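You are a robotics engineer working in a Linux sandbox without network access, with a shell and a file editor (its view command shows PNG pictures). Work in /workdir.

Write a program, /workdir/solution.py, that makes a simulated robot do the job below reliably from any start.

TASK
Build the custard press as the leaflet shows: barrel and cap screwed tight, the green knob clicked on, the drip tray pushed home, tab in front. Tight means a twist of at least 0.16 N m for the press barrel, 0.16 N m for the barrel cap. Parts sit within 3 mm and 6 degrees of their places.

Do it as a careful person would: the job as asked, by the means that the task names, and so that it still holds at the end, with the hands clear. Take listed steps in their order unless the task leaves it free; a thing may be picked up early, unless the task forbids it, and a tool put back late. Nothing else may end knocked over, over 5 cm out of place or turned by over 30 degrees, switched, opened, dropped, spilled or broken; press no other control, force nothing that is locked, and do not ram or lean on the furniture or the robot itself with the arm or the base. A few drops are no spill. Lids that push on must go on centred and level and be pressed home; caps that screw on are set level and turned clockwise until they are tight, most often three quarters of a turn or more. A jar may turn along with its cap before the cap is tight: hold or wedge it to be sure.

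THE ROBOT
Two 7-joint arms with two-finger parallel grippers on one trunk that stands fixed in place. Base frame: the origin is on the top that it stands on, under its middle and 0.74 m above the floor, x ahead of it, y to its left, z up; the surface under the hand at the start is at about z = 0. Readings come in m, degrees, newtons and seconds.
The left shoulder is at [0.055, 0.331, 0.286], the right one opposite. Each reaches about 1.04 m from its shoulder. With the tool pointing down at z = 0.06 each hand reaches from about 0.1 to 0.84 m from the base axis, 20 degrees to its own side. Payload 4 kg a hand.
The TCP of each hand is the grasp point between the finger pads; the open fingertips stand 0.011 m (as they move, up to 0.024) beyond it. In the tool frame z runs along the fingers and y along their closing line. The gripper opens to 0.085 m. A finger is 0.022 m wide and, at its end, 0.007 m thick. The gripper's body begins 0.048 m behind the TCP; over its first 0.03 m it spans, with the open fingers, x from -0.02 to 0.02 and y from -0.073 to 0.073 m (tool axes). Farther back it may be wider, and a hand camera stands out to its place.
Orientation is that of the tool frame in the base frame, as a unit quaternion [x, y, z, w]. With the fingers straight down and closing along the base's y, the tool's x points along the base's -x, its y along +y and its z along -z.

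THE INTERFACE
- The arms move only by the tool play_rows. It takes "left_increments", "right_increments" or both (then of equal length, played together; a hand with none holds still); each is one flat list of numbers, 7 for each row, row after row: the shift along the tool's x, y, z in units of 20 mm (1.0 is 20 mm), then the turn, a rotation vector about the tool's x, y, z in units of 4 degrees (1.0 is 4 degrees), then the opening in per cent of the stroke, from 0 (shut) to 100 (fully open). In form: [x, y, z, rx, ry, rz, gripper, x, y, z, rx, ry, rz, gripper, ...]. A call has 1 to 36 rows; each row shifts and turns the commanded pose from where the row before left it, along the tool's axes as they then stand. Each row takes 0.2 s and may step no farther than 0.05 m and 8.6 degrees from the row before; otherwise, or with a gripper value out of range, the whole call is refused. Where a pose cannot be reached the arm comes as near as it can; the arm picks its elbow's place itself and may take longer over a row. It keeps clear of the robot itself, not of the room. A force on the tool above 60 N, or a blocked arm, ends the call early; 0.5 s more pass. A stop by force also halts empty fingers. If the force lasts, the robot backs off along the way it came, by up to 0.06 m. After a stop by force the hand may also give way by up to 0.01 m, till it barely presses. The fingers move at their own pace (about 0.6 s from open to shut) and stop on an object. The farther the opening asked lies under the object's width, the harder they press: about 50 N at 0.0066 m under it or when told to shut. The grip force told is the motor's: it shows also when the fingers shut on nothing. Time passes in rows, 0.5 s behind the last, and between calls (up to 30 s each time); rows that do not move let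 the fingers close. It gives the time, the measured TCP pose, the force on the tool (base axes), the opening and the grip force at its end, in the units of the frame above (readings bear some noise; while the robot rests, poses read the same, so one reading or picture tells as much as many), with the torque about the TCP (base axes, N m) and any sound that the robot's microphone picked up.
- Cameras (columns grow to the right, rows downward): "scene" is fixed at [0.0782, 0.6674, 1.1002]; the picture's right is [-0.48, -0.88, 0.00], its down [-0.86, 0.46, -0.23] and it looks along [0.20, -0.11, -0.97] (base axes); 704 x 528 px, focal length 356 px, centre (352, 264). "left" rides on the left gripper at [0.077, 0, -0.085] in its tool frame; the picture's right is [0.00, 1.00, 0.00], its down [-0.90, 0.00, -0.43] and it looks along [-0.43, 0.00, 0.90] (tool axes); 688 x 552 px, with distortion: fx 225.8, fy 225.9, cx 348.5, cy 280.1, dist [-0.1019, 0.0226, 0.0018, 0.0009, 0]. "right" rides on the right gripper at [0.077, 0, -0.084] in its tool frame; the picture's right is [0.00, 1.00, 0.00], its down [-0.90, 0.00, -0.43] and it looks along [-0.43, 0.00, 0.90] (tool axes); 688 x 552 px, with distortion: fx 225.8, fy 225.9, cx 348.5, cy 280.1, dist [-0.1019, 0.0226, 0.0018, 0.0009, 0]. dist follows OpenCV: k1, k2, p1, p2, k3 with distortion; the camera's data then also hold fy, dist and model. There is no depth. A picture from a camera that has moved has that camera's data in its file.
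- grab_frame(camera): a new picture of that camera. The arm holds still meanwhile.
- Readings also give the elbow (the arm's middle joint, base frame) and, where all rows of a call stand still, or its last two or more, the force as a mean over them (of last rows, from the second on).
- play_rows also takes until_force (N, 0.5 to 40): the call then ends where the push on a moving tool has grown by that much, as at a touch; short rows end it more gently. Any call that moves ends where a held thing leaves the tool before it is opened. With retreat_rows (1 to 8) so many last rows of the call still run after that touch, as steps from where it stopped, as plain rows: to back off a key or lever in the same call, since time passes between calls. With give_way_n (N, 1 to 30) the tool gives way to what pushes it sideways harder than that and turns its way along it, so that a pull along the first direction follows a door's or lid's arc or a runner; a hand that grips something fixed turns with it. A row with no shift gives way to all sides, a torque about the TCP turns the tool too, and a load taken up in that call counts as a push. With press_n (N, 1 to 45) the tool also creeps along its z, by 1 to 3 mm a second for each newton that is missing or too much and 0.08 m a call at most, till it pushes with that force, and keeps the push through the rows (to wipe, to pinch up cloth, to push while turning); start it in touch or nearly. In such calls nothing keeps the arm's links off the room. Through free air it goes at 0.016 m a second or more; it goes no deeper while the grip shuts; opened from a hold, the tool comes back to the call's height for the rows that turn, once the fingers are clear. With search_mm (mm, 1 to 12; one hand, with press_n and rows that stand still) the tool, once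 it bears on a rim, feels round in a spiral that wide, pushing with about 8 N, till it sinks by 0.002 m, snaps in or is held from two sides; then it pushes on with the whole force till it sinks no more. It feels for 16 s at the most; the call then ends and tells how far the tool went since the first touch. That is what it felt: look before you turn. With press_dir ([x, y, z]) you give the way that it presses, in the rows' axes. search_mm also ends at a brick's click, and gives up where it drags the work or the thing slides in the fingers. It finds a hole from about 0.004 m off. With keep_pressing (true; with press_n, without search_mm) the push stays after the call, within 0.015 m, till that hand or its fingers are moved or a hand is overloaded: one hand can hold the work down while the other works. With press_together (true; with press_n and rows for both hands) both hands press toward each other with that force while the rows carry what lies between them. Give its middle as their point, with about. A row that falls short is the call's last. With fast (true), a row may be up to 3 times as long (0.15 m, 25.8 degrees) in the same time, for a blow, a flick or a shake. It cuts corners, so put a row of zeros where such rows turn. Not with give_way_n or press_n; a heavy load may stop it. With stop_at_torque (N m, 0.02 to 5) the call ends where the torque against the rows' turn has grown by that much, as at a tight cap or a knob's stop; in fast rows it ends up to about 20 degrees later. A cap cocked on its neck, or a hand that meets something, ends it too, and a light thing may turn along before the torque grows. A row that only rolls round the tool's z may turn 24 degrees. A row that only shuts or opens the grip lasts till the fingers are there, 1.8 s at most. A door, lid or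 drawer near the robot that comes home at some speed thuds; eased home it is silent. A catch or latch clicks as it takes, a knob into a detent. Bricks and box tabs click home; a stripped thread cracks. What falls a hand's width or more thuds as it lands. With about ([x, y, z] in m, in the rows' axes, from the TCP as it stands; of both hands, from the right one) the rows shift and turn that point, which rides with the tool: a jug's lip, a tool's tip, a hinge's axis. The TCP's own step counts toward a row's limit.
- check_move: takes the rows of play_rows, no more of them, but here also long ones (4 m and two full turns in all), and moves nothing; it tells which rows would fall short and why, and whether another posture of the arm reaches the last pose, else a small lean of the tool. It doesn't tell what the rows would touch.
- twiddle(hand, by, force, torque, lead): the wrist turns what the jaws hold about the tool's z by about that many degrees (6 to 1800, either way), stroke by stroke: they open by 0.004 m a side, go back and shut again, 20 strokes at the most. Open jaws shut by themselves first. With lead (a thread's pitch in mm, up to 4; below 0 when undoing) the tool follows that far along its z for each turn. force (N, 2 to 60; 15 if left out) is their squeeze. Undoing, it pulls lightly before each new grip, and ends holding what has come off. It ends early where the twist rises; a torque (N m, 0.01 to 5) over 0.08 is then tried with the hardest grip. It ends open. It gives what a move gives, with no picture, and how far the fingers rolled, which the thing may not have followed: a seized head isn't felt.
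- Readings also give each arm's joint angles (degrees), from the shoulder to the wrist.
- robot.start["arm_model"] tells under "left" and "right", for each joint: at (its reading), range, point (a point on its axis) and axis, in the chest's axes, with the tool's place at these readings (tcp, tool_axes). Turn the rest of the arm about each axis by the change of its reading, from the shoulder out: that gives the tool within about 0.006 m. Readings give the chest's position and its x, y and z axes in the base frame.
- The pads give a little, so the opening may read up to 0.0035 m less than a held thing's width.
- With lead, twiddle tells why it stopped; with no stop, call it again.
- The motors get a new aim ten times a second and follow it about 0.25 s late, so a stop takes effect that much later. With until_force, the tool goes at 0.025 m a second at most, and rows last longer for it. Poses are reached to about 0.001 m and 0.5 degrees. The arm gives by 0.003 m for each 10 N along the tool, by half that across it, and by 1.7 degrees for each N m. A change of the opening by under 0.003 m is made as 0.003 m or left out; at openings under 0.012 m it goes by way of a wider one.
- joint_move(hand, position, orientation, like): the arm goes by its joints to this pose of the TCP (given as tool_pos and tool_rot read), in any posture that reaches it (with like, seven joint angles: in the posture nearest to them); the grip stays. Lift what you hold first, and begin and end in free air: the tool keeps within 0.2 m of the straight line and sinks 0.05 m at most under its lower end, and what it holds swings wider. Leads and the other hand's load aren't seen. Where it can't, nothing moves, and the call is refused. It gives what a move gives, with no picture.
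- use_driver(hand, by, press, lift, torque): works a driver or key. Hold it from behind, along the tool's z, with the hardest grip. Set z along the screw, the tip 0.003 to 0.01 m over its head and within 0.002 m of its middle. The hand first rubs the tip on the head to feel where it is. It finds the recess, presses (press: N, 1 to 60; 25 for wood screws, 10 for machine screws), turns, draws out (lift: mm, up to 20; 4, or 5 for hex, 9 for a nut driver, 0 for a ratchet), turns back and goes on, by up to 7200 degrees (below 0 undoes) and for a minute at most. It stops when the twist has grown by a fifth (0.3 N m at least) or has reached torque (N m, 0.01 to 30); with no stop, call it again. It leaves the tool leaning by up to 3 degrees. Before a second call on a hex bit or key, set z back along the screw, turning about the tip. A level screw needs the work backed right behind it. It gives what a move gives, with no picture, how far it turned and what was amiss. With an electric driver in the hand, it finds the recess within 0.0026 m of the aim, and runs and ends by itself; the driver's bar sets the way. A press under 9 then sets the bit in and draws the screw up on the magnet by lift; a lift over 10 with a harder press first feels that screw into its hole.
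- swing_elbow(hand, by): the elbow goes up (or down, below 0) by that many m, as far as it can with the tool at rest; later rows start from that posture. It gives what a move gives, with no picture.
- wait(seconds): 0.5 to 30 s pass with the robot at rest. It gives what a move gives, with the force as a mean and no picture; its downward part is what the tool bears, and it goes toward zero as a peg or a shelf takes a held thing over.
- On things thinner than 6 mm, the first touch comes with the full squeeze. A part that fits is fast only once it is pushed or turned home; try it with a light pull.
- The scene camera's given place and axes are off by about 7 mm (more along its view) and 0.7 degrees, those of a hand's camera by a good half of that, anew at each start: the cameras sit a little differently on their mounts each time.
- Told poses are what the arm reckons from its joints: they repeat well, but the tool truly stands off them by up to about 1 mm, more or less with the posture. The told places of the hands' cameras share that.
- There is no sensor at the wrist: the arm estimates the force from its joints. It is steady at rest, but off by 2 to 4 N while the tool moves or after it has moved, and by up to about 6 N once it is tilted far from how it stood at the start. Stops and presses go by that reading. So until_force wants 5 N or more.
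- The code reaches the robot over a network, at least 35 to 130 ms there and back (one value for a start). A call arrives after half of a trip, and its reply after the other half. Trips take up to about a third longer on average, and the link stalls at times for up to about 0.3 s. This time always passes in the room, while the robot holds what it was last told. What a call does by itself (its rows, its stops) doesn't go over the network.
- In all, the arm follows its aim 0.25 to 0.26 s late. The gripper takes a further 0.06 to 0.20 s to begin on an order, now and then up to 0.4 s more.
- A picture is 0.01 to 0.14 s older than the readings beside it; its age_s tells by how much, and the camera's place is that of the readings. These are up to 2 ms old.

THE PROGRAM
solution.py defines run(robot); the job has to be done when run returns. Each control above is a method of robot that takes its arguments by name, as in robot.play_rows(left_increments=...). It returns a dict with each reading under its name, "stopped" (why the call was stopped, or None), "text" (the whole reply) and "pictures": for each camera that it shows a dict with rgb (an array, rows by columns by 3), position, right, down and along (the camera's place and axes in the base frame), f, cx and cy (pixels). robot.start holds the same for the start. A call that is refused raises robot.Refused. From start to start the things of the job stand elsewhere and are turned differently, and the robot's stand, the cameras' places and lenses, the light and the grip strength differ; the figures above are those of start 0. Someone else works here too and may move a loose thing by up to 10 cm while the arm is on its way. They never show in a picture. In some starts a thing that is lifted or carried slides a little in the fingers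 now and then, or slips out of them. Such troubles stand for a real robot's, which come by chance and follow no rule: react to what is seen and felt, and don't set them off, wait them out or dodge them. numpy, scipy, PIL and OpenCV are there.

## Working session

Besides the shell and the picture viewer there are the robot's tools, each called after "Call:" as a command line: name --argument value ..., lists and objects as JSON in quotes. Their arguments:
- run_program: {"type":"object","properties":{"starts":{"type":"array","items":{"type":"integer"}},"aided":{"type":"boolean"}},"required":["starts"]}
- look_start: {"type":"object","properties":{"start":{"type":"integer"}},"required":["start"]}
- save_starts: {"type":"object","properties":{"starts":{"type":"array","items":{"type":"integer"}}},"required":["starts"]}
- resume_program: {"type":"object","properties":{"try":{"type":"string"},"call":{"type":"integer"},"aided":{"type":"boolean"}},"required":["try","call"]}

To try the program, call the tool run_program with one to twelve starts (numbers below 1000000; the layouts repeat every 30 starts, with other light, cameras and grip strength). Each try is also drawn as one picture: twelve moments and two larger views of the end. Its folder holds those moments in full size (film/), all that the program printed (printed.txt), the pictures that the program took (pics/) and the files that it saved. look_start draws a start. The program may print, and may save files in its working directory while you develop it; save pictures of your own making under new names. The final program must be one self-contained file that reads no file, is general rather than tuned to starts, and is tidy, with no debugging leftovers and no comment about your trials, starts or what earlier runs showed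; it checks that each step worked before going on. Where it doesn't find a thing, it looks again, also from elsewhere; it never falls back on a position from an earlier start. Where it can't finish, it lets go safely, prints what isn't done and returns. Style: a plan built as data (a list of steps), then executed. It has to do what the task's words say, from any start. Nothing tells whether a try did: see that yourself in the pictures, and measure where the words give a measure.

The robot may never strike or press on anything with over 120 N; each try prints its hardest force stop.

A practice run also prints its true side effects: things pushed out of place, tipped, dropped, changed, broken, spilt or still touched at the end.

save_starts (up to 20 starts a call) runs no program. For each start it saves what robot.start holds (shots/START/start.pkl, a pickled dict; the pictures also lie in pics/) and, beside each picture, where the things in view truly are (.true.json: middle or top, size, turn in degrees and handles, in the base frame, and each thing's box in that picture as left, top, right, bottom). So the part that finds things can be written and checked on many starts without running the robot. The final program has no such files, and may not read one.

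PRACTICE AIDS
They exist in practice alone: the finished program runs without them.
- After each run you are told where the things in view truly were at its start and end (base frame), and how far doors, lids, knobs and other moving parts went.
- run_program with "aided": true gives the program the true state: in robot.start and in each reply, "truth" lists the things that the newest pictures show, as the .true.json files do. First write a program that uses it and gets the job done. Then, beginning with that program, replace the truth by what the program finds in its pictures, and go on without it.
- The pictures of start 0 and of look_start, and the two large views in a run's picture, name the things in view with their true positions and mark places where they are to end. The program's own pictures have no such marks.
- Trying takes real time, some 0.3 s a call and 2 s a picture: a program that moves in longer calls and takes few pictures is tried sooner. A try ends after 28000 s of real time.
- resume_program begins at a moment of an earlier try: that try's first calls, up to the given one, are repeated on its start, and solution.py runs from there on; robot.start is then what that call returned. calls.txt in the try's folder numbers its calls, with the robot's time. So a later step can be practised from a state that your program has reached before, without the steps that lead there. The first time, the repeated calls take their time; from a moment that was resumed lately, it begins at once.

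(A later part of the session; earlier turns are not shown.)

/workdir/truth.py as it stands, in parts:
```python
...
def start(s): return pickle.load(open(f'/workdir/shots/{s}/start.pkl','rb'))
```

View /workdir/v/m2.png

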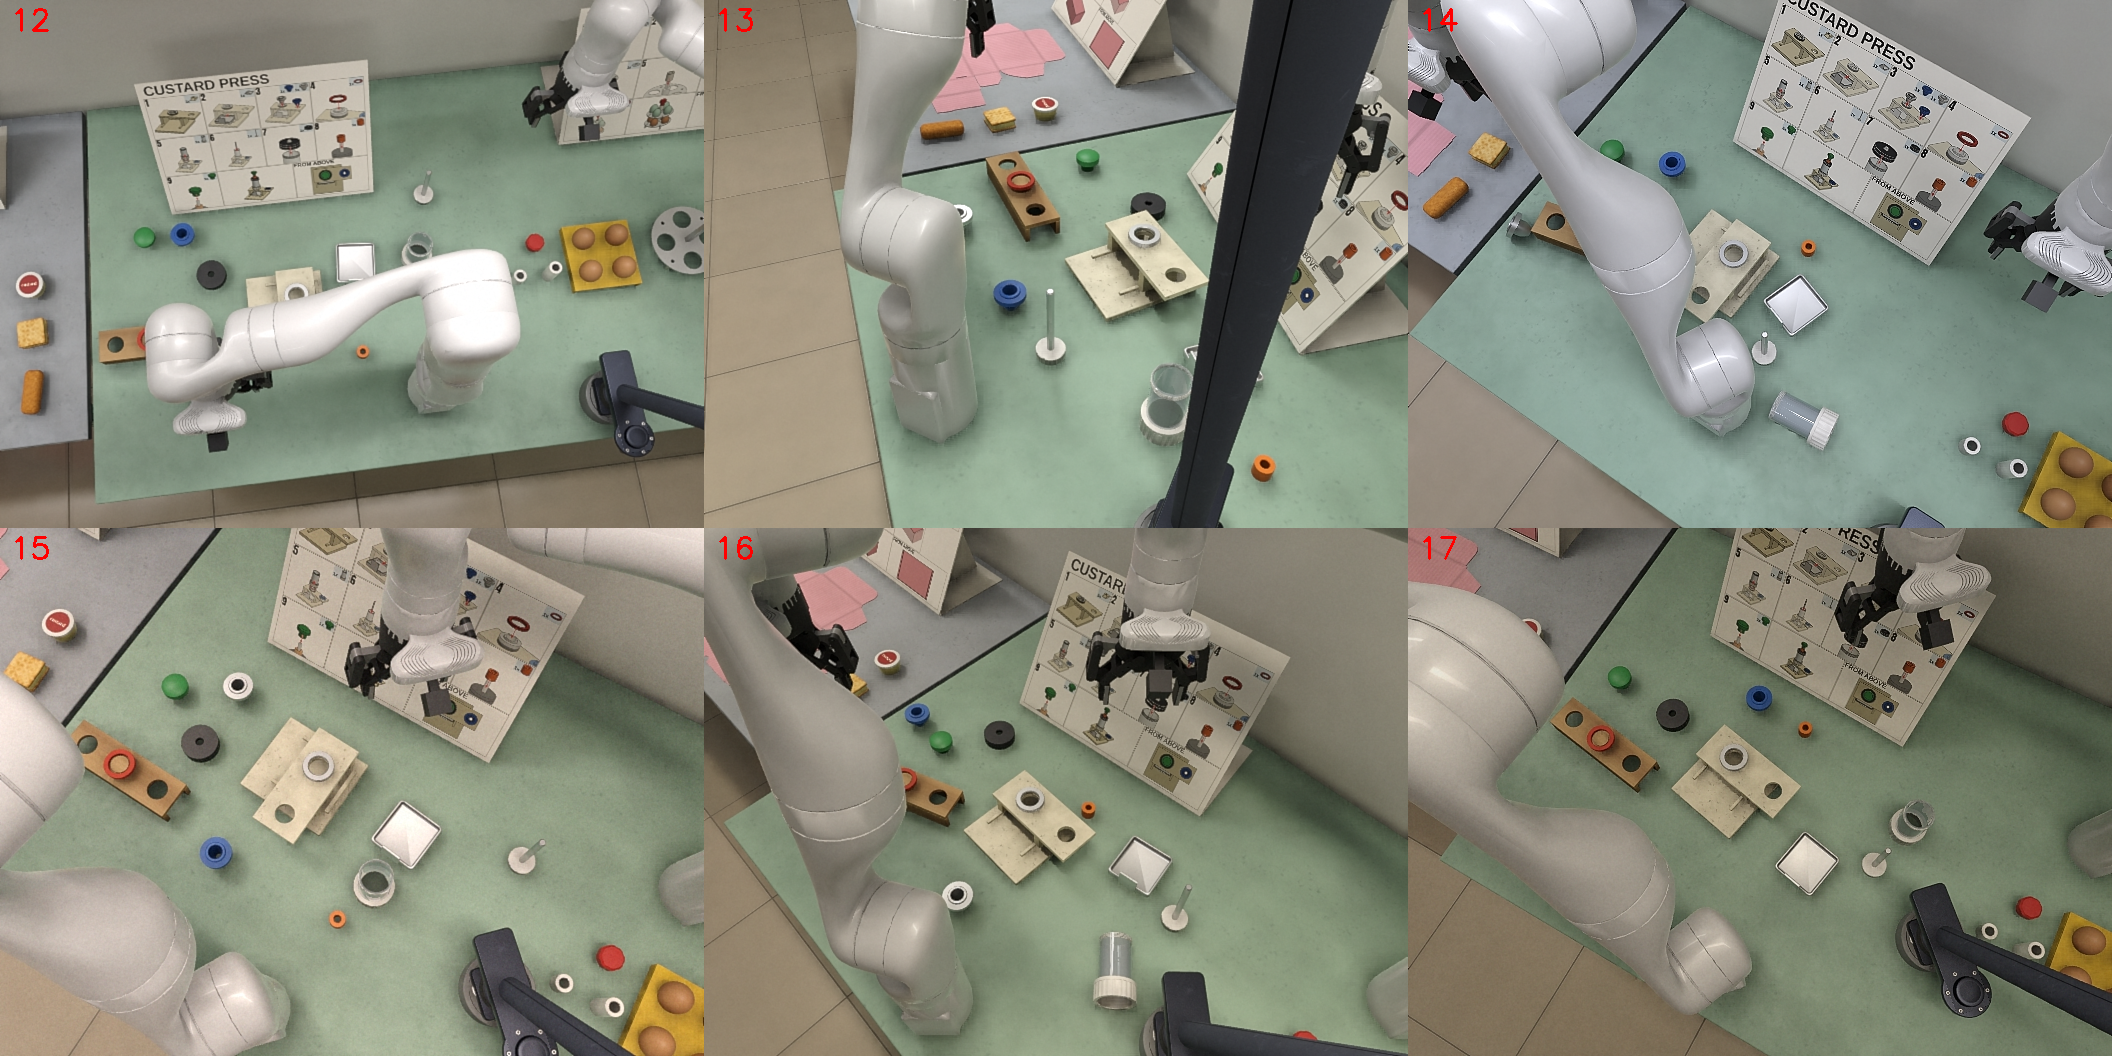

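View /workdir/v/m3.png

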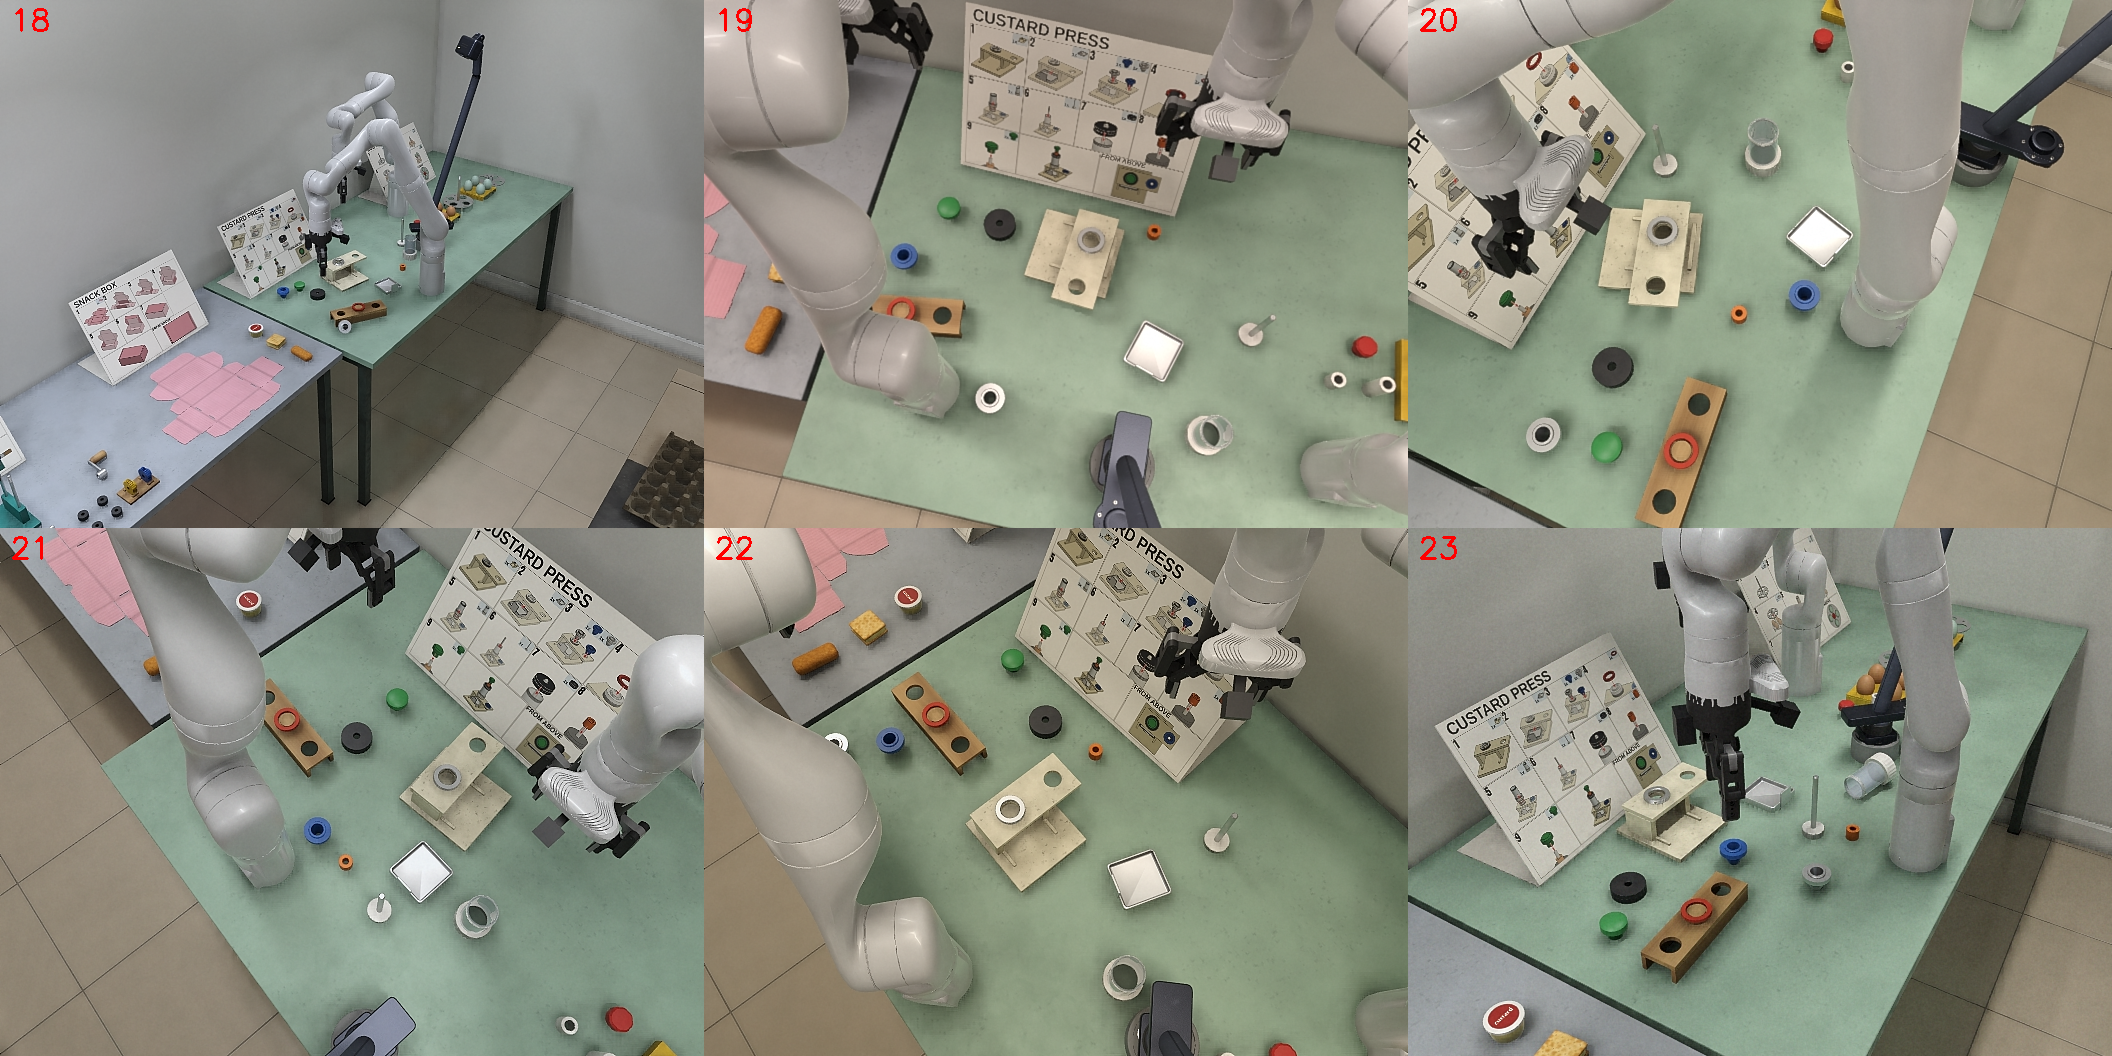

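View /workdir/v/m4.png

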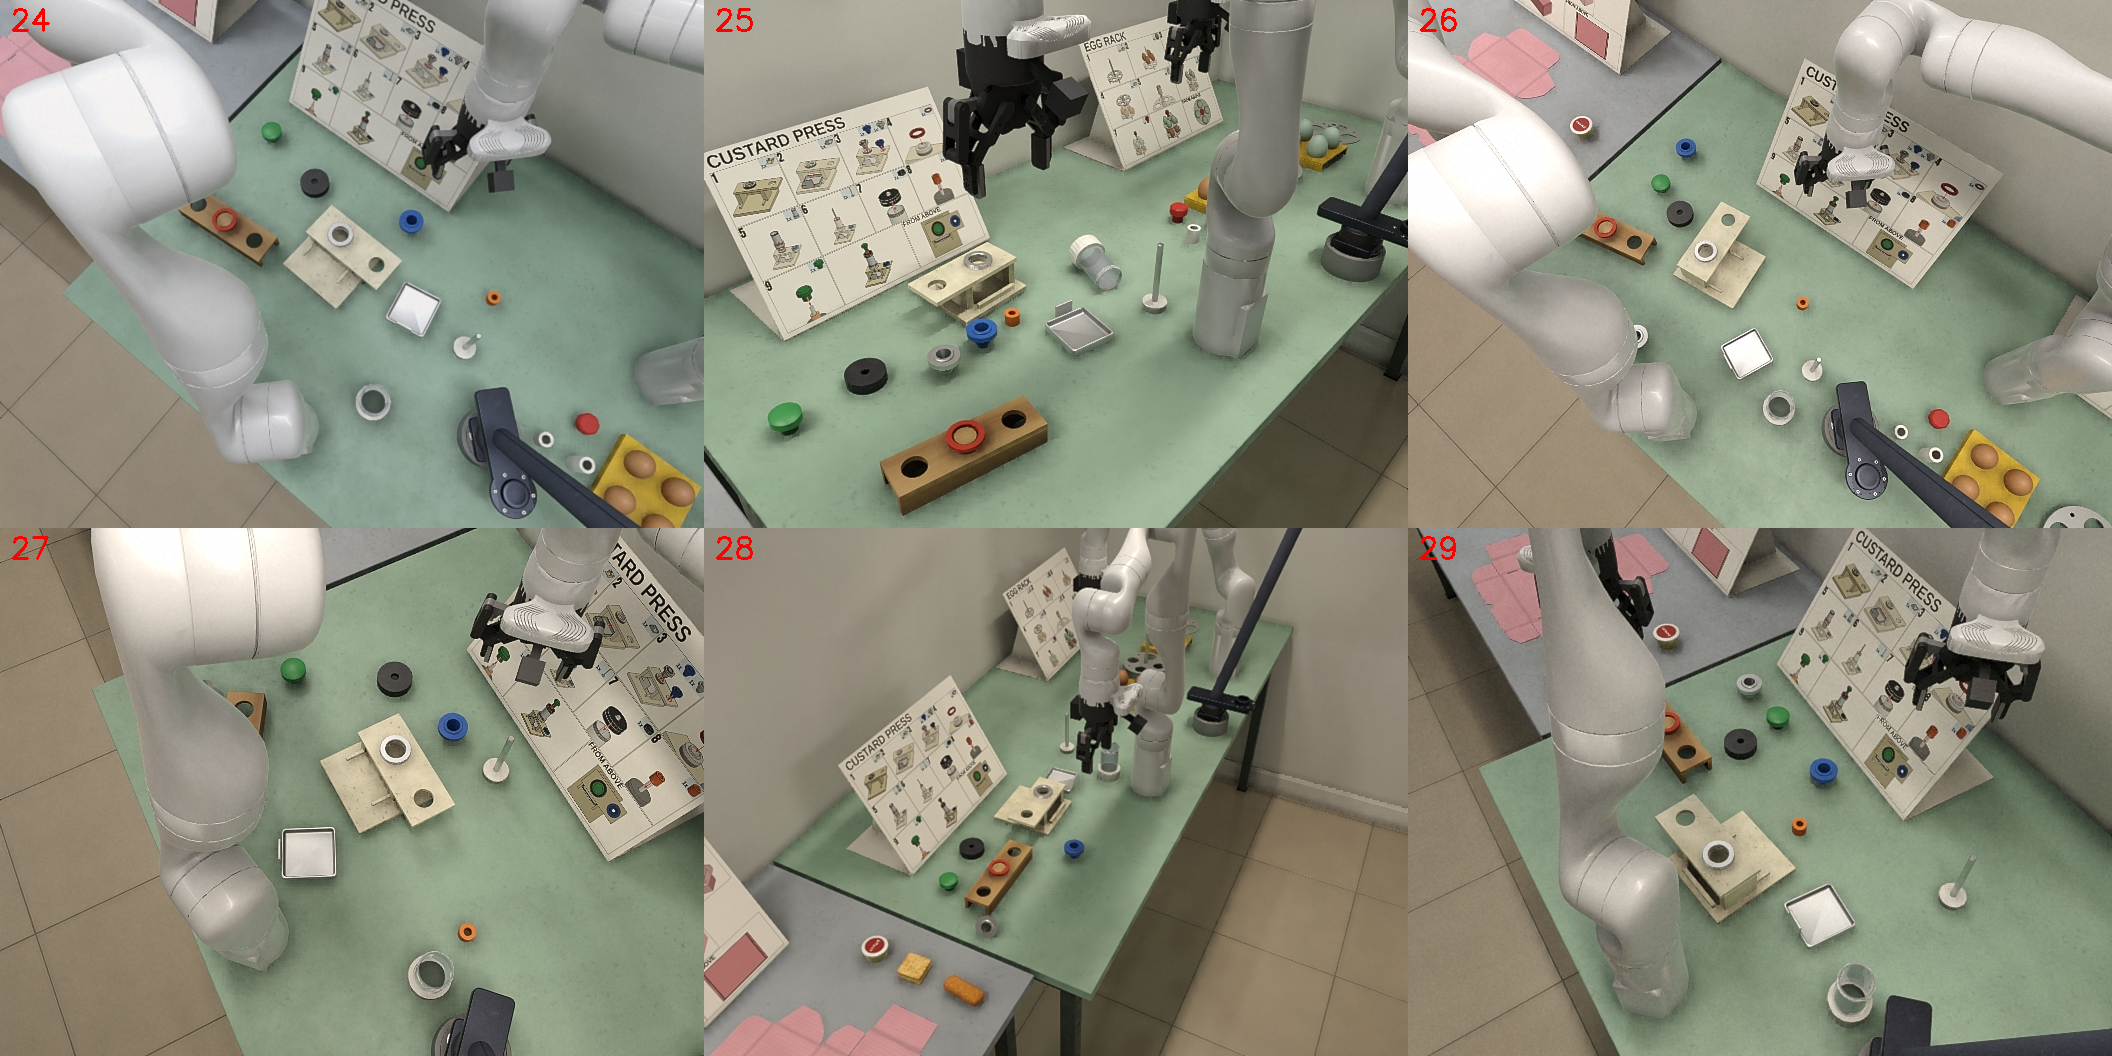

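```bash
cd /workdir; mkdir -p dev; cat > dev/base.py <<'E'
import numpy as np, cv2, pickle, time, os
from scipy.spatial.transform import Rotation as Rot
np.set_printoptions(precision=4,suppress=True,linewidth=160)
def down(yaw):
    """tool pointing down, tool x (camera side) toward azimuth yaw (deg)"""
    a=np.radians(yaw); x=np.array([np.cos(a),np.sin(a),0]); z=np.array([0,0,-1.]); return np.c_[x,np.cross(z,x),z]
def rot(ax,deg): 
    ax=np.array(ax,float); return Rot.from_rotvec(ax/np.linalg.norm(ax)*np.radians(deg)).as_matrix()
class Dev:
    def __init__(s,robot):
        s.r=robot; s.last=robot.start; s.open={'left':100,'right':100}; s.shots=[]
    def pose(s,h): return np.array(s.last[h+'_tool_pos']),Rot.from_quat(s.last[h+'_tool_rot']).as_matrix()
    def call(s,name,show=False,**k):
        s.last=getattr(s.r,name)(**k)
        if show: print(name,{a:b for a,b in k.items() if 'increments' not in a},'\n',s.last['text'])
        elif s.last['stopped']: print('STOPPED',s.last['stopped'])
        return s.last
    def rows(s,h,p,R,step=0.035,turn=7,n=None,start=None):
        p0,R0=start or s.pose(h)
        R=R0 if R is None else R
        rv=Rot.from_matrix(R0.T@R).as_rotvec(); d=np.array(p)-p0
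        n=n or int(max(1,np.ceil(np.linalg.norm(d)/step),np.ceil(np.degrees(np.linalg.norm(rv))/turn)))
        out=[]
        for i in range(n):
            Ri=R0@Rot.from_rotvec(rv*i/n).as_matrix()
            out.append(list(Ri.T@d/n/0.02)+list(np.degrees(rv)/n/4)+[s.open[h]])
        return out
    def go(s,h,p,R=None,step=0.035,turn=7,show=False,**k):
        rows=s.rows(h,p,R,step,turn)
        for i in range(0,len(rows),36):
            s.call('play_rows',show,**{h+'_increments':[float(x) for r in rows[i:i+36] for x in r]},**k)
            if s.last['stopped']: break
        q,Q=s.pose(h); e=q-p
        if np.linalg.norm(e)>0.002: print('off by',e,s.last[h+'_joint angles'])
        return s.last
    def grip(s,h,o,show=False):
        s.open[h]=o; return s.call('play_rows',show,**{h+'_increments':[0,0,0,0,0,0,o]})
    def snap(s,cam,tag=''):
        r=s.r.grab_frame(camera=cam); pic=r['pictures'][cam]
        s.shots.append(dict(cam=cam,tag=tag,pic=pic,state={k:v for k,v in s.last.items() if k not in('pictures','text')},truth=r.get('truth')))
        return r
    def save(s,name='shots.pkl'): pickle.dump(s.shots,open(name,'wb'))
def thing(tr,n):
    if isinstance(tr,dict): tr=tr.get('things',tr)
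    return next(t for t in tr if t['name']==n)
E
cat > dev/e1.py <<'E'
def run(robot):
    print(os.getcwd(), os.listdir('.'), os.path.exists('/workdir/dev/base.py'))
    d=Dev(robot); tr=robot.start['truth']; print(type(tr), str(tr)[:600])
    h='left'
    r=d.go(h,[0.3,0.6,0.3],down(180),show=True); print(r.keys(), list(r['pictures']))
    r=d.snap('left','over'); print(r.keys(), r['text'])
    for n,z in [('press stand',0.13),('drip tray',0.07),('steel nozzle',0.07),('seal ring',0.09),('barrel cap',0.06),('palm knob',0.07)]:
        c=np.array(thing(tr,n)['centre'])
        for yaw in (180,270,90) if n=='press stand' else (180,):
            p,R=d.pose(h); d.go(h,[p[0],p[1],0.2]); d.go(h,[c[0],c[1],0.2],down(yaw-0.1 if yaw==270 else 180)); d.go(h,[c[0],c[1],z],down(yaw)); d.snap(h,n)
    print(robot.check_move(left_increments=[0,0,-2,0,0,0,100, 0,-40,0,0,0,0,100]))
    d.save()
E
cat dev/base.py dev/e1.py > solution.py
```

```text
(no output)
```

Call:
run_program --starts '[25]' --aided true

```text
start 25: the program ran to its end; ended at 56 s after 35 calls; force stops 0; side effects: none; picture: runs/004_start25/film.png
truly, at the start (base frame, m): press stand middle [0.44, 0.547, 0.037], turned 92.0 degrees; steel nozzle middle [0.307, 0.679, 0.018], turned 169.0 degrees; blue nozzle middle [0.314, 0.602, 0.018], turned 61.0 degrees; seal ring middle [0.16, 0.76, 0.046], turned 77.0 degrees; press piston middle [0.182, 0.343, 0.062], turned -165.0 degrees; portion collar middle [0.322, 0.533, 0.01], turned 135.0 degrees; drip tray middle [0.226, 0.481, 0.018], turned 78.0 degrees; press barrel middle [0.309, 0.344, 0.028], turned 161.0 degrees; barrel cap middle [0.375, 0.769, 0.009], turned 70.0 degrees; palm knob middle [0.371, 0.89, 0.016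], turned 56.0 degrees; brown egg middle [0.314, -0.016, 0.036], turned 90.0 degrees; brown egg middle [0.314, -0.084, 0.036], turned 90.0 degrees; lifting knob middle [0.32, 0.08, 0.018], turned 90.0 degrees; brown egg middle [0.246, -0.016, 0.036], turned 90.0 degrees; long sleeve middle [0.255, 0.06, 0.03], turned 90.0 degrees; egg holder middle [0.28, -0.05, 0.011], turned -90.0 degrees
truly, at the end (base frame, m): press stand middle [0.44, 0.547, 0.037], turned 92.0 degrees; steel nozzle middle [0.307, 0.679, 0.018], turned 169.0 degrees; blue nozzle middle [0.314, 0.602, 0.018], turned 61.0 degrees; seal ring middle [0.16, 0.76, 0.046], turned 77.0 degrees; press piston middle [0.182, 0.343, 0.062], turned -165.0 degrees; portion collar middle [0.322, 0.533, 0.01], turned 135.0 degrees; drip tray middle [0.226, 0.481, 0.018], turned 78.0 degrees; press barrel middle [0.309, 0.344, 0.028], turned 161.0 degrees; barrel cap middle [0.375, 0.769, 0.009], turned 70.0 degrees; palm knob middle [0.371, 0.89, 0.016], turned 56.0 degrees; custard pot middle [0.355, 1.09, 0.015], turned -90.0 degrees; small cracker sandwich middle [0.26, 1.09, 0.011], turned -85.0 degrees; brown egg middle [0.314, -0.016, 0.036], turned 90.0 degrees; nozzle holder middle [0.16, 0.76, 0.023], turned -103.0 degrees; brown egg middle [0.314, -0.084, 0.036], turned 90.0 degrees; lifting knob middle [0.32, 0.08, 0.018], turned 90.0 degrees
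(row 2: the arm would meet the other arm; short by 0.029 m and 0.0 degrees; no clear posture reaches the last pose from here; it does with the tool turned by [-15.0, 0.0, 0.0] degrees about the base axes)', 'truth': [{'name': 'press stand', 'centre': [0.44, 0.547, 0.037], 'size': [0.178, 0.15, 0.074], 'yaw': 92.0, 'tilt': 0, 'foot_top_z': [0.0, 0.074]}, {'name': 'steel nozzle', 'centre': [0.307, 0.679, 0.018], 'size': [0.047, 0.047, 0.036], 'yaw': 169.0, 'tilt': 0, 'foot_top_z': [0.0, 0.036]}, {'name': 'blue nozzle', 'centre': [0.314, 0.602, 0.018], 'size': [0.047, 0.047, 0.036], 'yaw': 61.0, 'tilt': 0, 'foot_top_z': [0.0, 0.036]}, {'name': 'seal ring', 'centre': [0.16, 0.76, 0.046], 'size': [0.047, 0.047, 0.006], 'yaw': 77.0, 'tilt': 0, 'foot_top_z': [0.043, 0.049]}, {'name': 'press piston', 'centre': [0.182, 0.343, 0.062], 'size': [0.041, 0.041, 0.124], 'yaw': -165.0, 'tilt': 0, 'foot_top_z': [0.0, 0.124]}, {'name': 'portion collar', 'centre': [0.322, 0.533, 0.01], 'size': [0.024, 0.024, 0.02], 'yaw': 135.0, 'tilt': 0, 'foot_top_z': [0.0, 0.02]}, {'name': 'drip tray', 'centre': [0.226, 0.481, 0.018], 'size': [0.078, 0.085, 0.036], 'yaw': 78.0, 'tilt': 0, 'foot_top_z': [0.0, 0.036]}, {'name': 'press barrel', 'centre': [0.309, 0.344, 0.028], 'size': [0.06, 0.06, 0.095], 'yaw': 161.0, 'tilt': 95, 'foot_top_z': [-0.006, 0.062]}, {'name': 'barrel cap', 'centre': [0.375, 0.769, 0.009], 'size': [0.059, 0.059, 0.018], 'yaw': 70.0, 'tilt': 0, 'foot_top_z': [0.0, 0.018]}, {'name': 'palm knob', 'centre': [0.371, 0.89, 0.016], 'size': [0.042, 0.042, 0.032], 'yaw': 56.0, 'tilt': 0, 'foot_top_z': [0.0, 0.032]}, {'name': 'custard pot', 'centre': [0.355, 1.09, 0.015], 'size': [0.052, 0.052, 0.029], 'yaw': -90.0, 'tilt': 0, 'foot_top_z': [0.0, 0.029]}, {'name': 'small cracker sandwich',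 'centre': [0.26, 1.09, 0.011], 'size': [0.051, 0.051, 0.022], 'yaw': -85.0, 'tilt': 0, 'foot_top_z': [0.0, 0.022]}, {'name': 'brown egg', 'centre': [0.314, -0.016, 0.036], 'size': [0.044, 0.044, 0.057], 'yaw': 90.0, 'tilt': 0, 'foot_top_z': [0.008, 0.065]}, {'name': 'nozzle holder', 'centre': [0.16, 0.76, 0.023], 'size': [0.2, 0.06, 0.046], 'yaw': -103.0, 'tilt': 0, 'foot_top_z': [0.0, 0.046]}, {'name': 'brown egg', 'centre': [0.314, -0.084, 0.036], 'size': [0.044, 0.044, 0.057], 'yaw': 90.0, 'tilt': 0, 'foot_top_z': [0.008, 0.065]}, {'name': 'lifting knob', 'centre': [0.32, 0.08, 0.018], 'size': [0.036, 0.036, 0.035], 'yaw': 90.0, 'tilt': 0, 'foot_top_z': [0.0, 0.035]}], 'pictures': {}}
```

```bash
cd /workdir; ls runs/004_start25 runs/004_start25/pics; cut -c1-400 runs/004_start25/printed.txt | head -60; cat runs/004_start25/calls.txt | head -12 | cut -c1-200
```

```text
runs/004_start25:
calls.txt
film
film.png
pics
printed.txt
shots.pkl
solution.py

runs/004_start25/pics:
000_left.json
000_left.png
000_right.json
000_right.png
000_scene.json
000_scene.png
002_left.json
002_left.png
007_left.json
007_left.png
012_left.json
012_left.png
017_left.json
017_left.png
022_left.json
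022_left.png
027_left.json
027_left.png
032_left.json
032_left.png
038_left.json
038_left.png
043_left.json
043_left.png
/workdir/runs/004_start25 ['.link', 'solution.py', 'printed.txt', 'pics'] True
<class 'list'> [{'name': 'press stand', 'centre': [0.44, 0.547, 0.037], 'size': [0.178, 0.15, 0.074], 'yaw': 92.0, 'tilt': 0, 'foot_top_z': [0.0, 0.074]}, {'name': 'steel nozzle', 'centre': [0.307, 0.679, 0.018], 'size': [0.047, 0.047, 0.036], 'yaw': 169.0, 'tilt': 0, 'foot_top_z': [0.0, 0.036]}, {'name': 'blue nozzle', 'centre': [0.314, 0.602, 0.018], 'size': [0.047, 0.047, 0.036], 'yaw': 61.0, '
play_rows {} 
 time: 2.3
left_tool_pos: [0.2998, 0.5999, 0.3011]
left_tool_rot: [0.0, 1.0, 0.001, 0.0]
left_ft_force: [1.7, 0.1, -2.3]
left_moment: [-0.03, 0.24, 0.03]
left_gripper_width: 0.0852
left_grasp_force: 0.0
left_joint angles: [-34.2, 8.0, 16.7, 99.2, -2.4, 73.1, -128.5]
left_elbow: [0.1071, 0.3691, 0.702]
right_tool_pos: [0.3761, 0.0069, 0.274]
right_tool_rot: [-0.001, 1.0, 0.001, 0.0]
right_ft_force: [0.0, 0.0, -0.1]
right_moment: [0.0, -0.01, -0.01]
right_gripper_width: 0.0852
right_grasp_force: 0.1
right_joint angles: [46.4, 22.5, -0.3, 84.4, 0.1, 73.1, 133.3]
right_elbow: [0.1751, -0.217, 0.675]
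left joints allow a turn about the tool's z of: [310.0, -50.0]
chest position: [0.0, -0.0, 0.2859]
chest axes: [[1.0, 0.0, 0.0], [0.0, 1.0, 0.0], [0.0, 0.0, 1.0]]
dict_keys(['stopped', 'text', 'time', 'left_tool_pos', 'left_tool_rot', 'left_ft_force', 'left_moment', 'left_gripper_width', 'left_grasp_force', 'left_joint angles', 'left_elbow', 'right_tool_pos', 'right_tool_rot', 'right_ft_force', 'right_moment', 'right_gripper_width', 'right_grasp_force', 'right_joint angles', 'right_elbow', "left joints allow a turn about the tool's z of", 'chest position', 
dict_keys(['stopped', 'text', 'taken', 'truth', 'pictures']) taken
off by [ 0.0016  0.0009 -0.0008] [-43.1, 22.8, 16.1, 99.6, -7.2, 58.7, -117.8]
{'stopped': None, 'text': 'left hand would fall short: row 2 (row 2: the arm would meet the other arm; short by 0.029 m and 0.0 degrees; no clear posture reaches the last pose from here; it does with the tool turned by [-15.0, 0.0, 0.0] degrees about the base axes)', 'left hand would fall short': 'row 2 (row 2: the arm would meet the other arm; short by 0.029 m and 0.0 degrees; no clear posture re
1 2.3 s play_rows
2 2.4 s grab_frame
3 4.3 s play_rows
4 6.0 s play_rows
5 7.2 s play_rows
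6 7.2 s grab_frame
7 8.4 s play_rows
8 12.5 s play_rows
9 14.2 s play_rows
10 14.2 s grab_frame
11 15.4 s play_rows
12 18.5 s play_rows
```

```bash
cd /workdir; cat > dev/mont.py <<'E'
import cv2,sys,numpy as np
def mont(ims,cols,out,labels=None):
    h=max(i.shape[0] for i in ims); w=max(i.shape[1] for i in ims)
    rows=(len(ims)+cols-1)//cols; M=np.zeros((rows*h,cols*w,3),np.uint8)
    for k,i in enumerate(ims):
        i=i.copy()
        if labels: cv2.putText(i,str(labels[k]),(3,14),0,0.5,(0,0,255),1)
        M[k//cols*h:k//cols*h+i.shape[0],k%cols*w:k%cols*w+i.shape[1]]=i
    cv2.imwrite(out,M)
E
python3 -c "
import sys; sys.path.insert(0,'dev')
from mont import *
import pickle
S=pickle.load(open('runs/004_start25/shots.pkl','rb'))
ims=[cv2.resize(s['pic']['rgb'][110:430,188:508,::-1],None,fx=2,fy=2,interpolation=cv2.INTER_CUBIC) for s in S]
mont(ims,3,'v/a.png')
"
```

```text
(no output)
```

View /workdir/v/a.png

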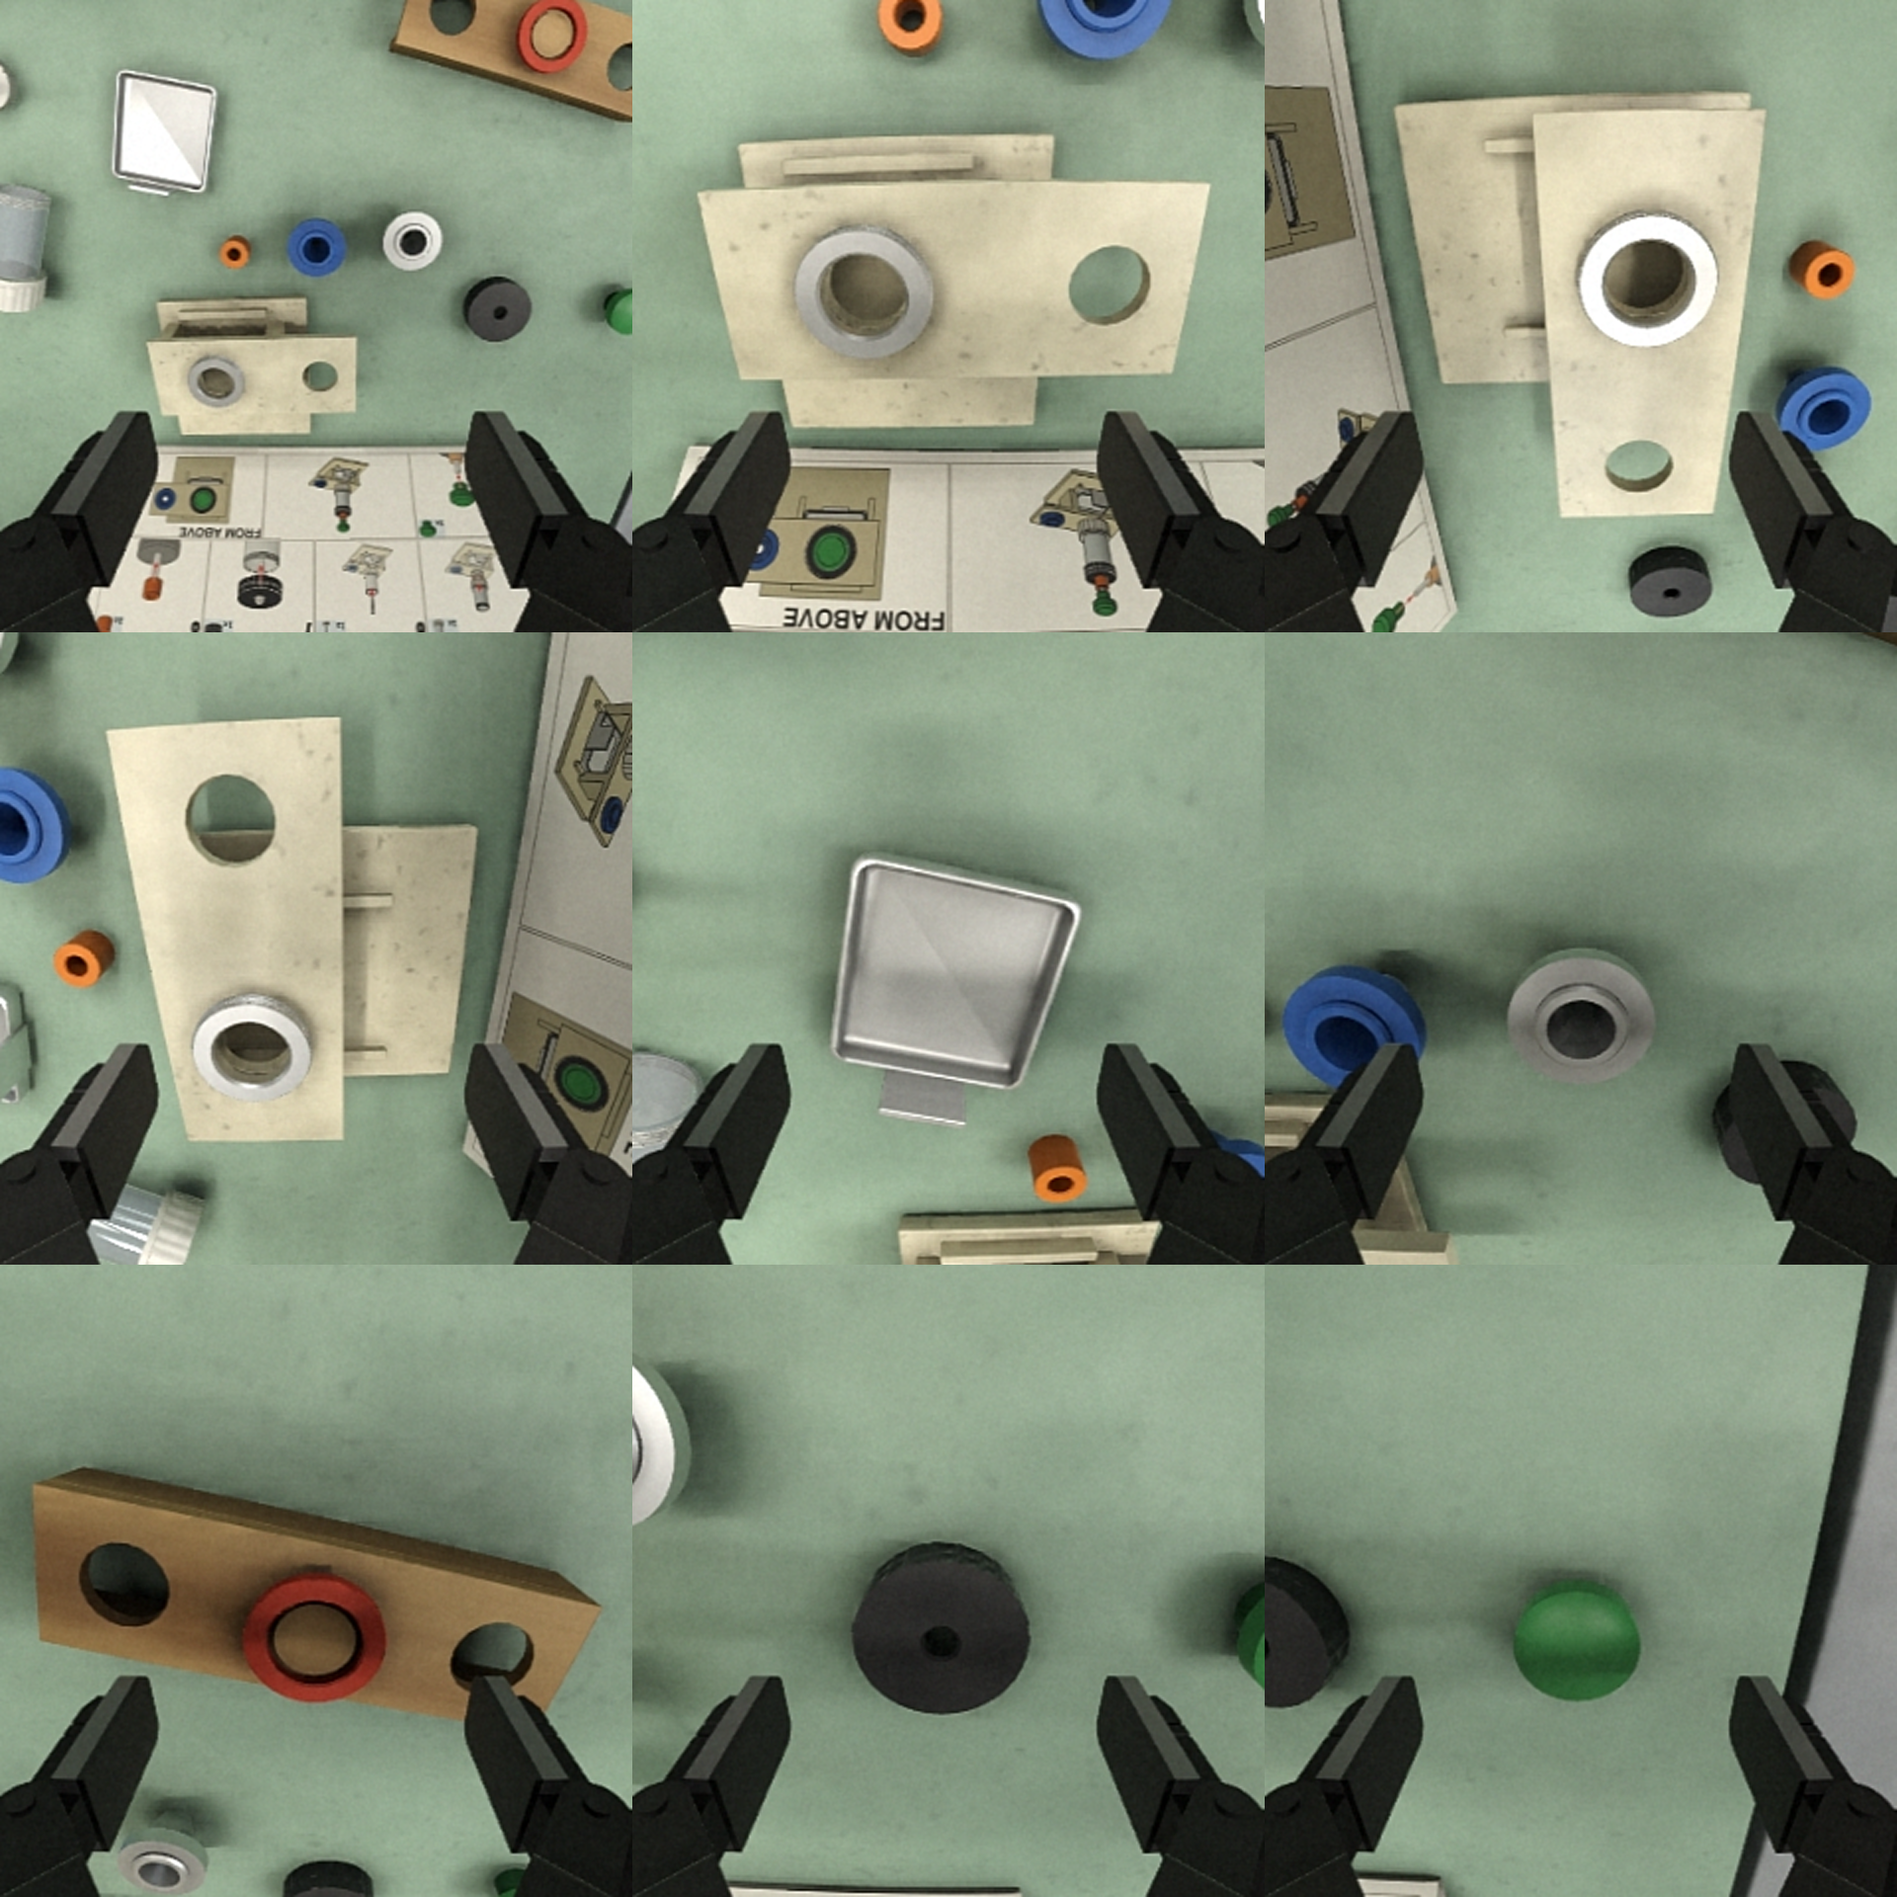

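```bash
cd /workdir; cat > dev/e2.py <<'E'
def run(robot):
    d=Dev(robot); tr=robot.start['truth']; h='left'
    P=np.array([0.33,0.22,0.30])
    Rr=np.c_[[0,0,1.],[1.,0,0],[0,1.,0]]
    d.go('right',[0.33,-0.1,0.33]); 
    d.go('right',P-Rr@[0.077,0,0.055]-[0,0,0.02],Rr,show=True)
    for n,z,o in [('steel nozzle',0.046,45),('seal ring',0.063,50),('barrel cap',0.028,55),('palm knob',0.04,35),('portion collar',0.034,15),('press piston',0.125,0),('press barrel',0.09,40)]:
        c=np.array(thing(tr,n)['centre'])
        p,R=d.pose(h); d.go(h,[p[0],p[1],0.3]); d.go(h,[c[0],c[1],0.3],down(135)); d.go(h,[c[0],c[1],z+0.04]); d.snap(h,n+' above')
        d.go(h,[c[0],c[1],z],step=0.01); r=d.grip(h,o); print(n,r['left_gripper_width'],r['left_grasp_force'],r['left_ft_force'])
        d.go(h,[c[0],c[1],0.3]); d.snap(h,n+' held')
        Q=P+[0,0,{'press piston':0.05,'press barrel':0.02}.get(n,0)]
        d.go(h,Q,down(90)); d.snap('right',n+' side')
        d.go(h,Q+[0,0,0.06],down(90)@rot([0,1,0],-25)); d.snap('right',n+' below')
        d.go(h,[c[0],c[1],0.3],down(135)); d.go(h,[c[0],c[1],z+0.02]); d.go(h,[c[0],c[1],z+0.001],step=0.01); d.grip(h,100)
    d.save()
E
cat dev/base.py dev/e2.py > solution.py
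```

```text
(no output)
```

Call:
run_program --starts '[3]' --aided true

```text
start 3: the program ran to its end; ended at 192 s after 114 calls; force stops 0; side effects: none; picture: runs/005_start3/film.png
truly, at the start (base frame, m): press stand middle [0.277, 0.597, 0.037], turned -90.0 degrees; steel nozzle middle [0.419, 0.866, 0.018], turned -2.0 degrees; blue nozzle middle [0.126, 0.56, 0.018], turned 11.0 degrees; seal ring middle [0.127, 0.776, 0.046], turned 97.0 degrees; press piston middle [0.451, 0.439, 0.062], turned 0.0 degrees; portion collar middle [0.394, 0.551, 0.01], turned -138.0 degrees; drip tray middle [0.241, 0.435, 0.018], turned -56.0 degrees; press barrel middle [0.308, 0.32, 0.048], turned 103.0 degrees; barrel cap middle [0.419, 0.691, 0.009], turned 74.0 degrees; palm knob middle [0.41, 0.797, 0.016], turned 99.0 degrees; nozzle holder middle [0.127, 0.776, 0.023], turned -83.0 degrees; brown egg middle [0.314, -0.016, 0.036], turned 90.0 degrees; lifting knob middle [0.32, 0.08, 0.018], turned 90.0 degrees; long sleeve middle [0.255, 0.06, 0.03], turned 90.0 degrees; brown egg middle [0.246, -0.016, 0.036], turned 90.0 degrees; brown egg middle [0.314, -0.084, 0.036], turned 90.0 degrees
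truly, at the end (base frame, m): press stand middle [0.277, 0.597, 0.037], turned -90.0 degrees; steel nozzle middle [0.419, 0.865, 0.018], turned -2.0 degrees; blue nozzle middle [0.126, 0.56, 0.018], turned 11.0 degrees; press piston middle [0.452, 0.439, 0.062], turned 0.0 degrees; portion collar middle [0.393, 0.551, 0.01], turned -138.0 degrees; drip tray middle [0.241, 0.435, 0.018], turned -56.0 degrees; press barrel middle [0.31, 0.319, 0.048], turned 104.0 degrees; barrel cap middle [0.419, 0.69, 0.009], turned 73.0 degrees; palm knob middle [0.41, 0.796, 0.016], turned 99.0 degrees; lifting knob middle [0.32, 0.08, 0.018], turned 90.0 degrees; short sleeve middle [0.255, 0.123, 0.015], turned 90.0 degrees; long sleeve middle [0.255, 0.06, 0.03], turned 90.0 degrees; brown egg middle [0.314, -0.016, 0.036], turned 90.0 degrees; brown egg middle [0.246, -0.016, 0.036], turned 90.0 degrees; egg holder middle [0.28, -0.05, 0.011], turned -90.0 degrees; brown egg middle [0.246, -0.084, 0.036], turned 90.0 degrees
play_rows {} 
 time: 6.2
left_tool_pos: [0.2082, 0.782, 0.2707]
left_tool_rot: [0.001, 1.0, 0.001, 0.0]
left_ft_force: [0.0, 0.0, 0.1]
left_moment: [0.0, 0.01, 0.01]
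left_gripper_width: 0.0853
left_grasp_force: 0.1
left_joint angles: [-56.3, 25.1, 24.1, 82.7, -10.4, 74.3, -98.7]
left_elbow: [0.155, 0.484, 0.666]
right_tool_pos: [0.3305, 0.1646, 0.2016]
right_tool_rot: [0.502, 0.5, 0.499, -0.499]
right_ft_force: [0.9, 1.0, -0.1]
right_moment: [0.45, -0.01, 0.21]
right_gripper_width: 0.0853
right_grasp_force: 0.1
right_joint angles: [46.8, 57.8, 16.6, 128.2, -127.8, 103.7, 175.1]
right_elbow: [0.308, -0.0741, 0.509]
right joints allow a turn about the tool's z of: [360.0, -10.0]
chest position: [0.0001, 0.0002, 0.2859]
chest axes: [[1.0, 0.0, 0.0], [0.0, 1.0, 0.0], [0.0, 0.0, 1.0]]
off by [0.002  0.0006 0.0004] [-51.6, 57.8, 11.8, 54.0, -10.7, 69.4, -73.4]
steel nozzle 0.0468 43.6 [1.8, 1.6, 1.0]
off by [-0.0031  0.0002 -0.0022] [1.7, -1.1, -19.9, 109.4, -0.3, 71.4, -111.3]
off by [-0.0018  0.0001 -0.0017] [-52.2, 53.7, 22.3, 23.6, -18.5, 104.2, -74.2]
off by [-0.0004 -0.0021  0.001 ] [-52.0, 53.7, 22.4, 23.2, -18.6, 104.7, -74.5]
seal ring 0.0428 1.7 [1.3, 1.0, 0.3]
off by [0.0012 0.0004 0.0066] [-69.1, 37.3, 18.7, 104.9, -17.9, 40.3, -37.1]
off by [ 0.     -0.0002 -0.0053] [-64.2, 20.9, 25.6, 84.5, -9.5, 76.5, -44.4]
off by [-0.0007  0.0012 -0.0021] [-34.5, 28.6, 18.7, 71.2, -8.8, 81.7, -82.7]
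barrel cap 0.0588 44.1 [0.3, 2.5, 4.6]
palm knob 0.0412 43.6 [1.0, -1.0, 5.2]
off by [-0.002 -0.001  0.   ] [-42.4, 40.5, 26.4, 51.2, -16.6, 91.5, -72.4]
off by [ 0.0003 -0.0001 -0.0035] [-39.3, 42.0, 34.9, 51.0, -22.6, 92.7, -69.1]
portion collar 0.0239 44.0 [2.4, 0.9, 2.7]
off by [-0.0013 -0.0019  0.0007] [-5.2, 14.5, 36.8, 93.5, -9.0, 75.2, -91.4]
off by [ 0.0025  0.0011 -0.0012] [27.9, -1.0, 6.1, 109.2, 0.4, 71.7, -112.3]
off by [0.0007 0.0006 0.0018] [9.2, 24.9, 34.7, 107.1, -17.5, 53.4, -101.4]
press piston 0.0101 44.1 [0.0, 0.7, 0.9]
press barrel 0.0481 43.7 [2.3, 1.2, 1.2]
```

```bash
cd /workdir; python3 -c "
import sys; sys.path.insert(0,'dev')
from mont import *
import pickle
S=pickle.load(open('runs/005_start3/shots.pkl','rb'))
ims=[cv2.resize(s['pic']['rgb'][20:320,228:468,::-1],None,fx=2,fy=2,interpolation=cv2.INTER_CUBIC) for s in S if s['cam']=='right']
mont(ims[0::2]+ims[1::2],4,'v/a.png')
"
```

```text
(no output)
```

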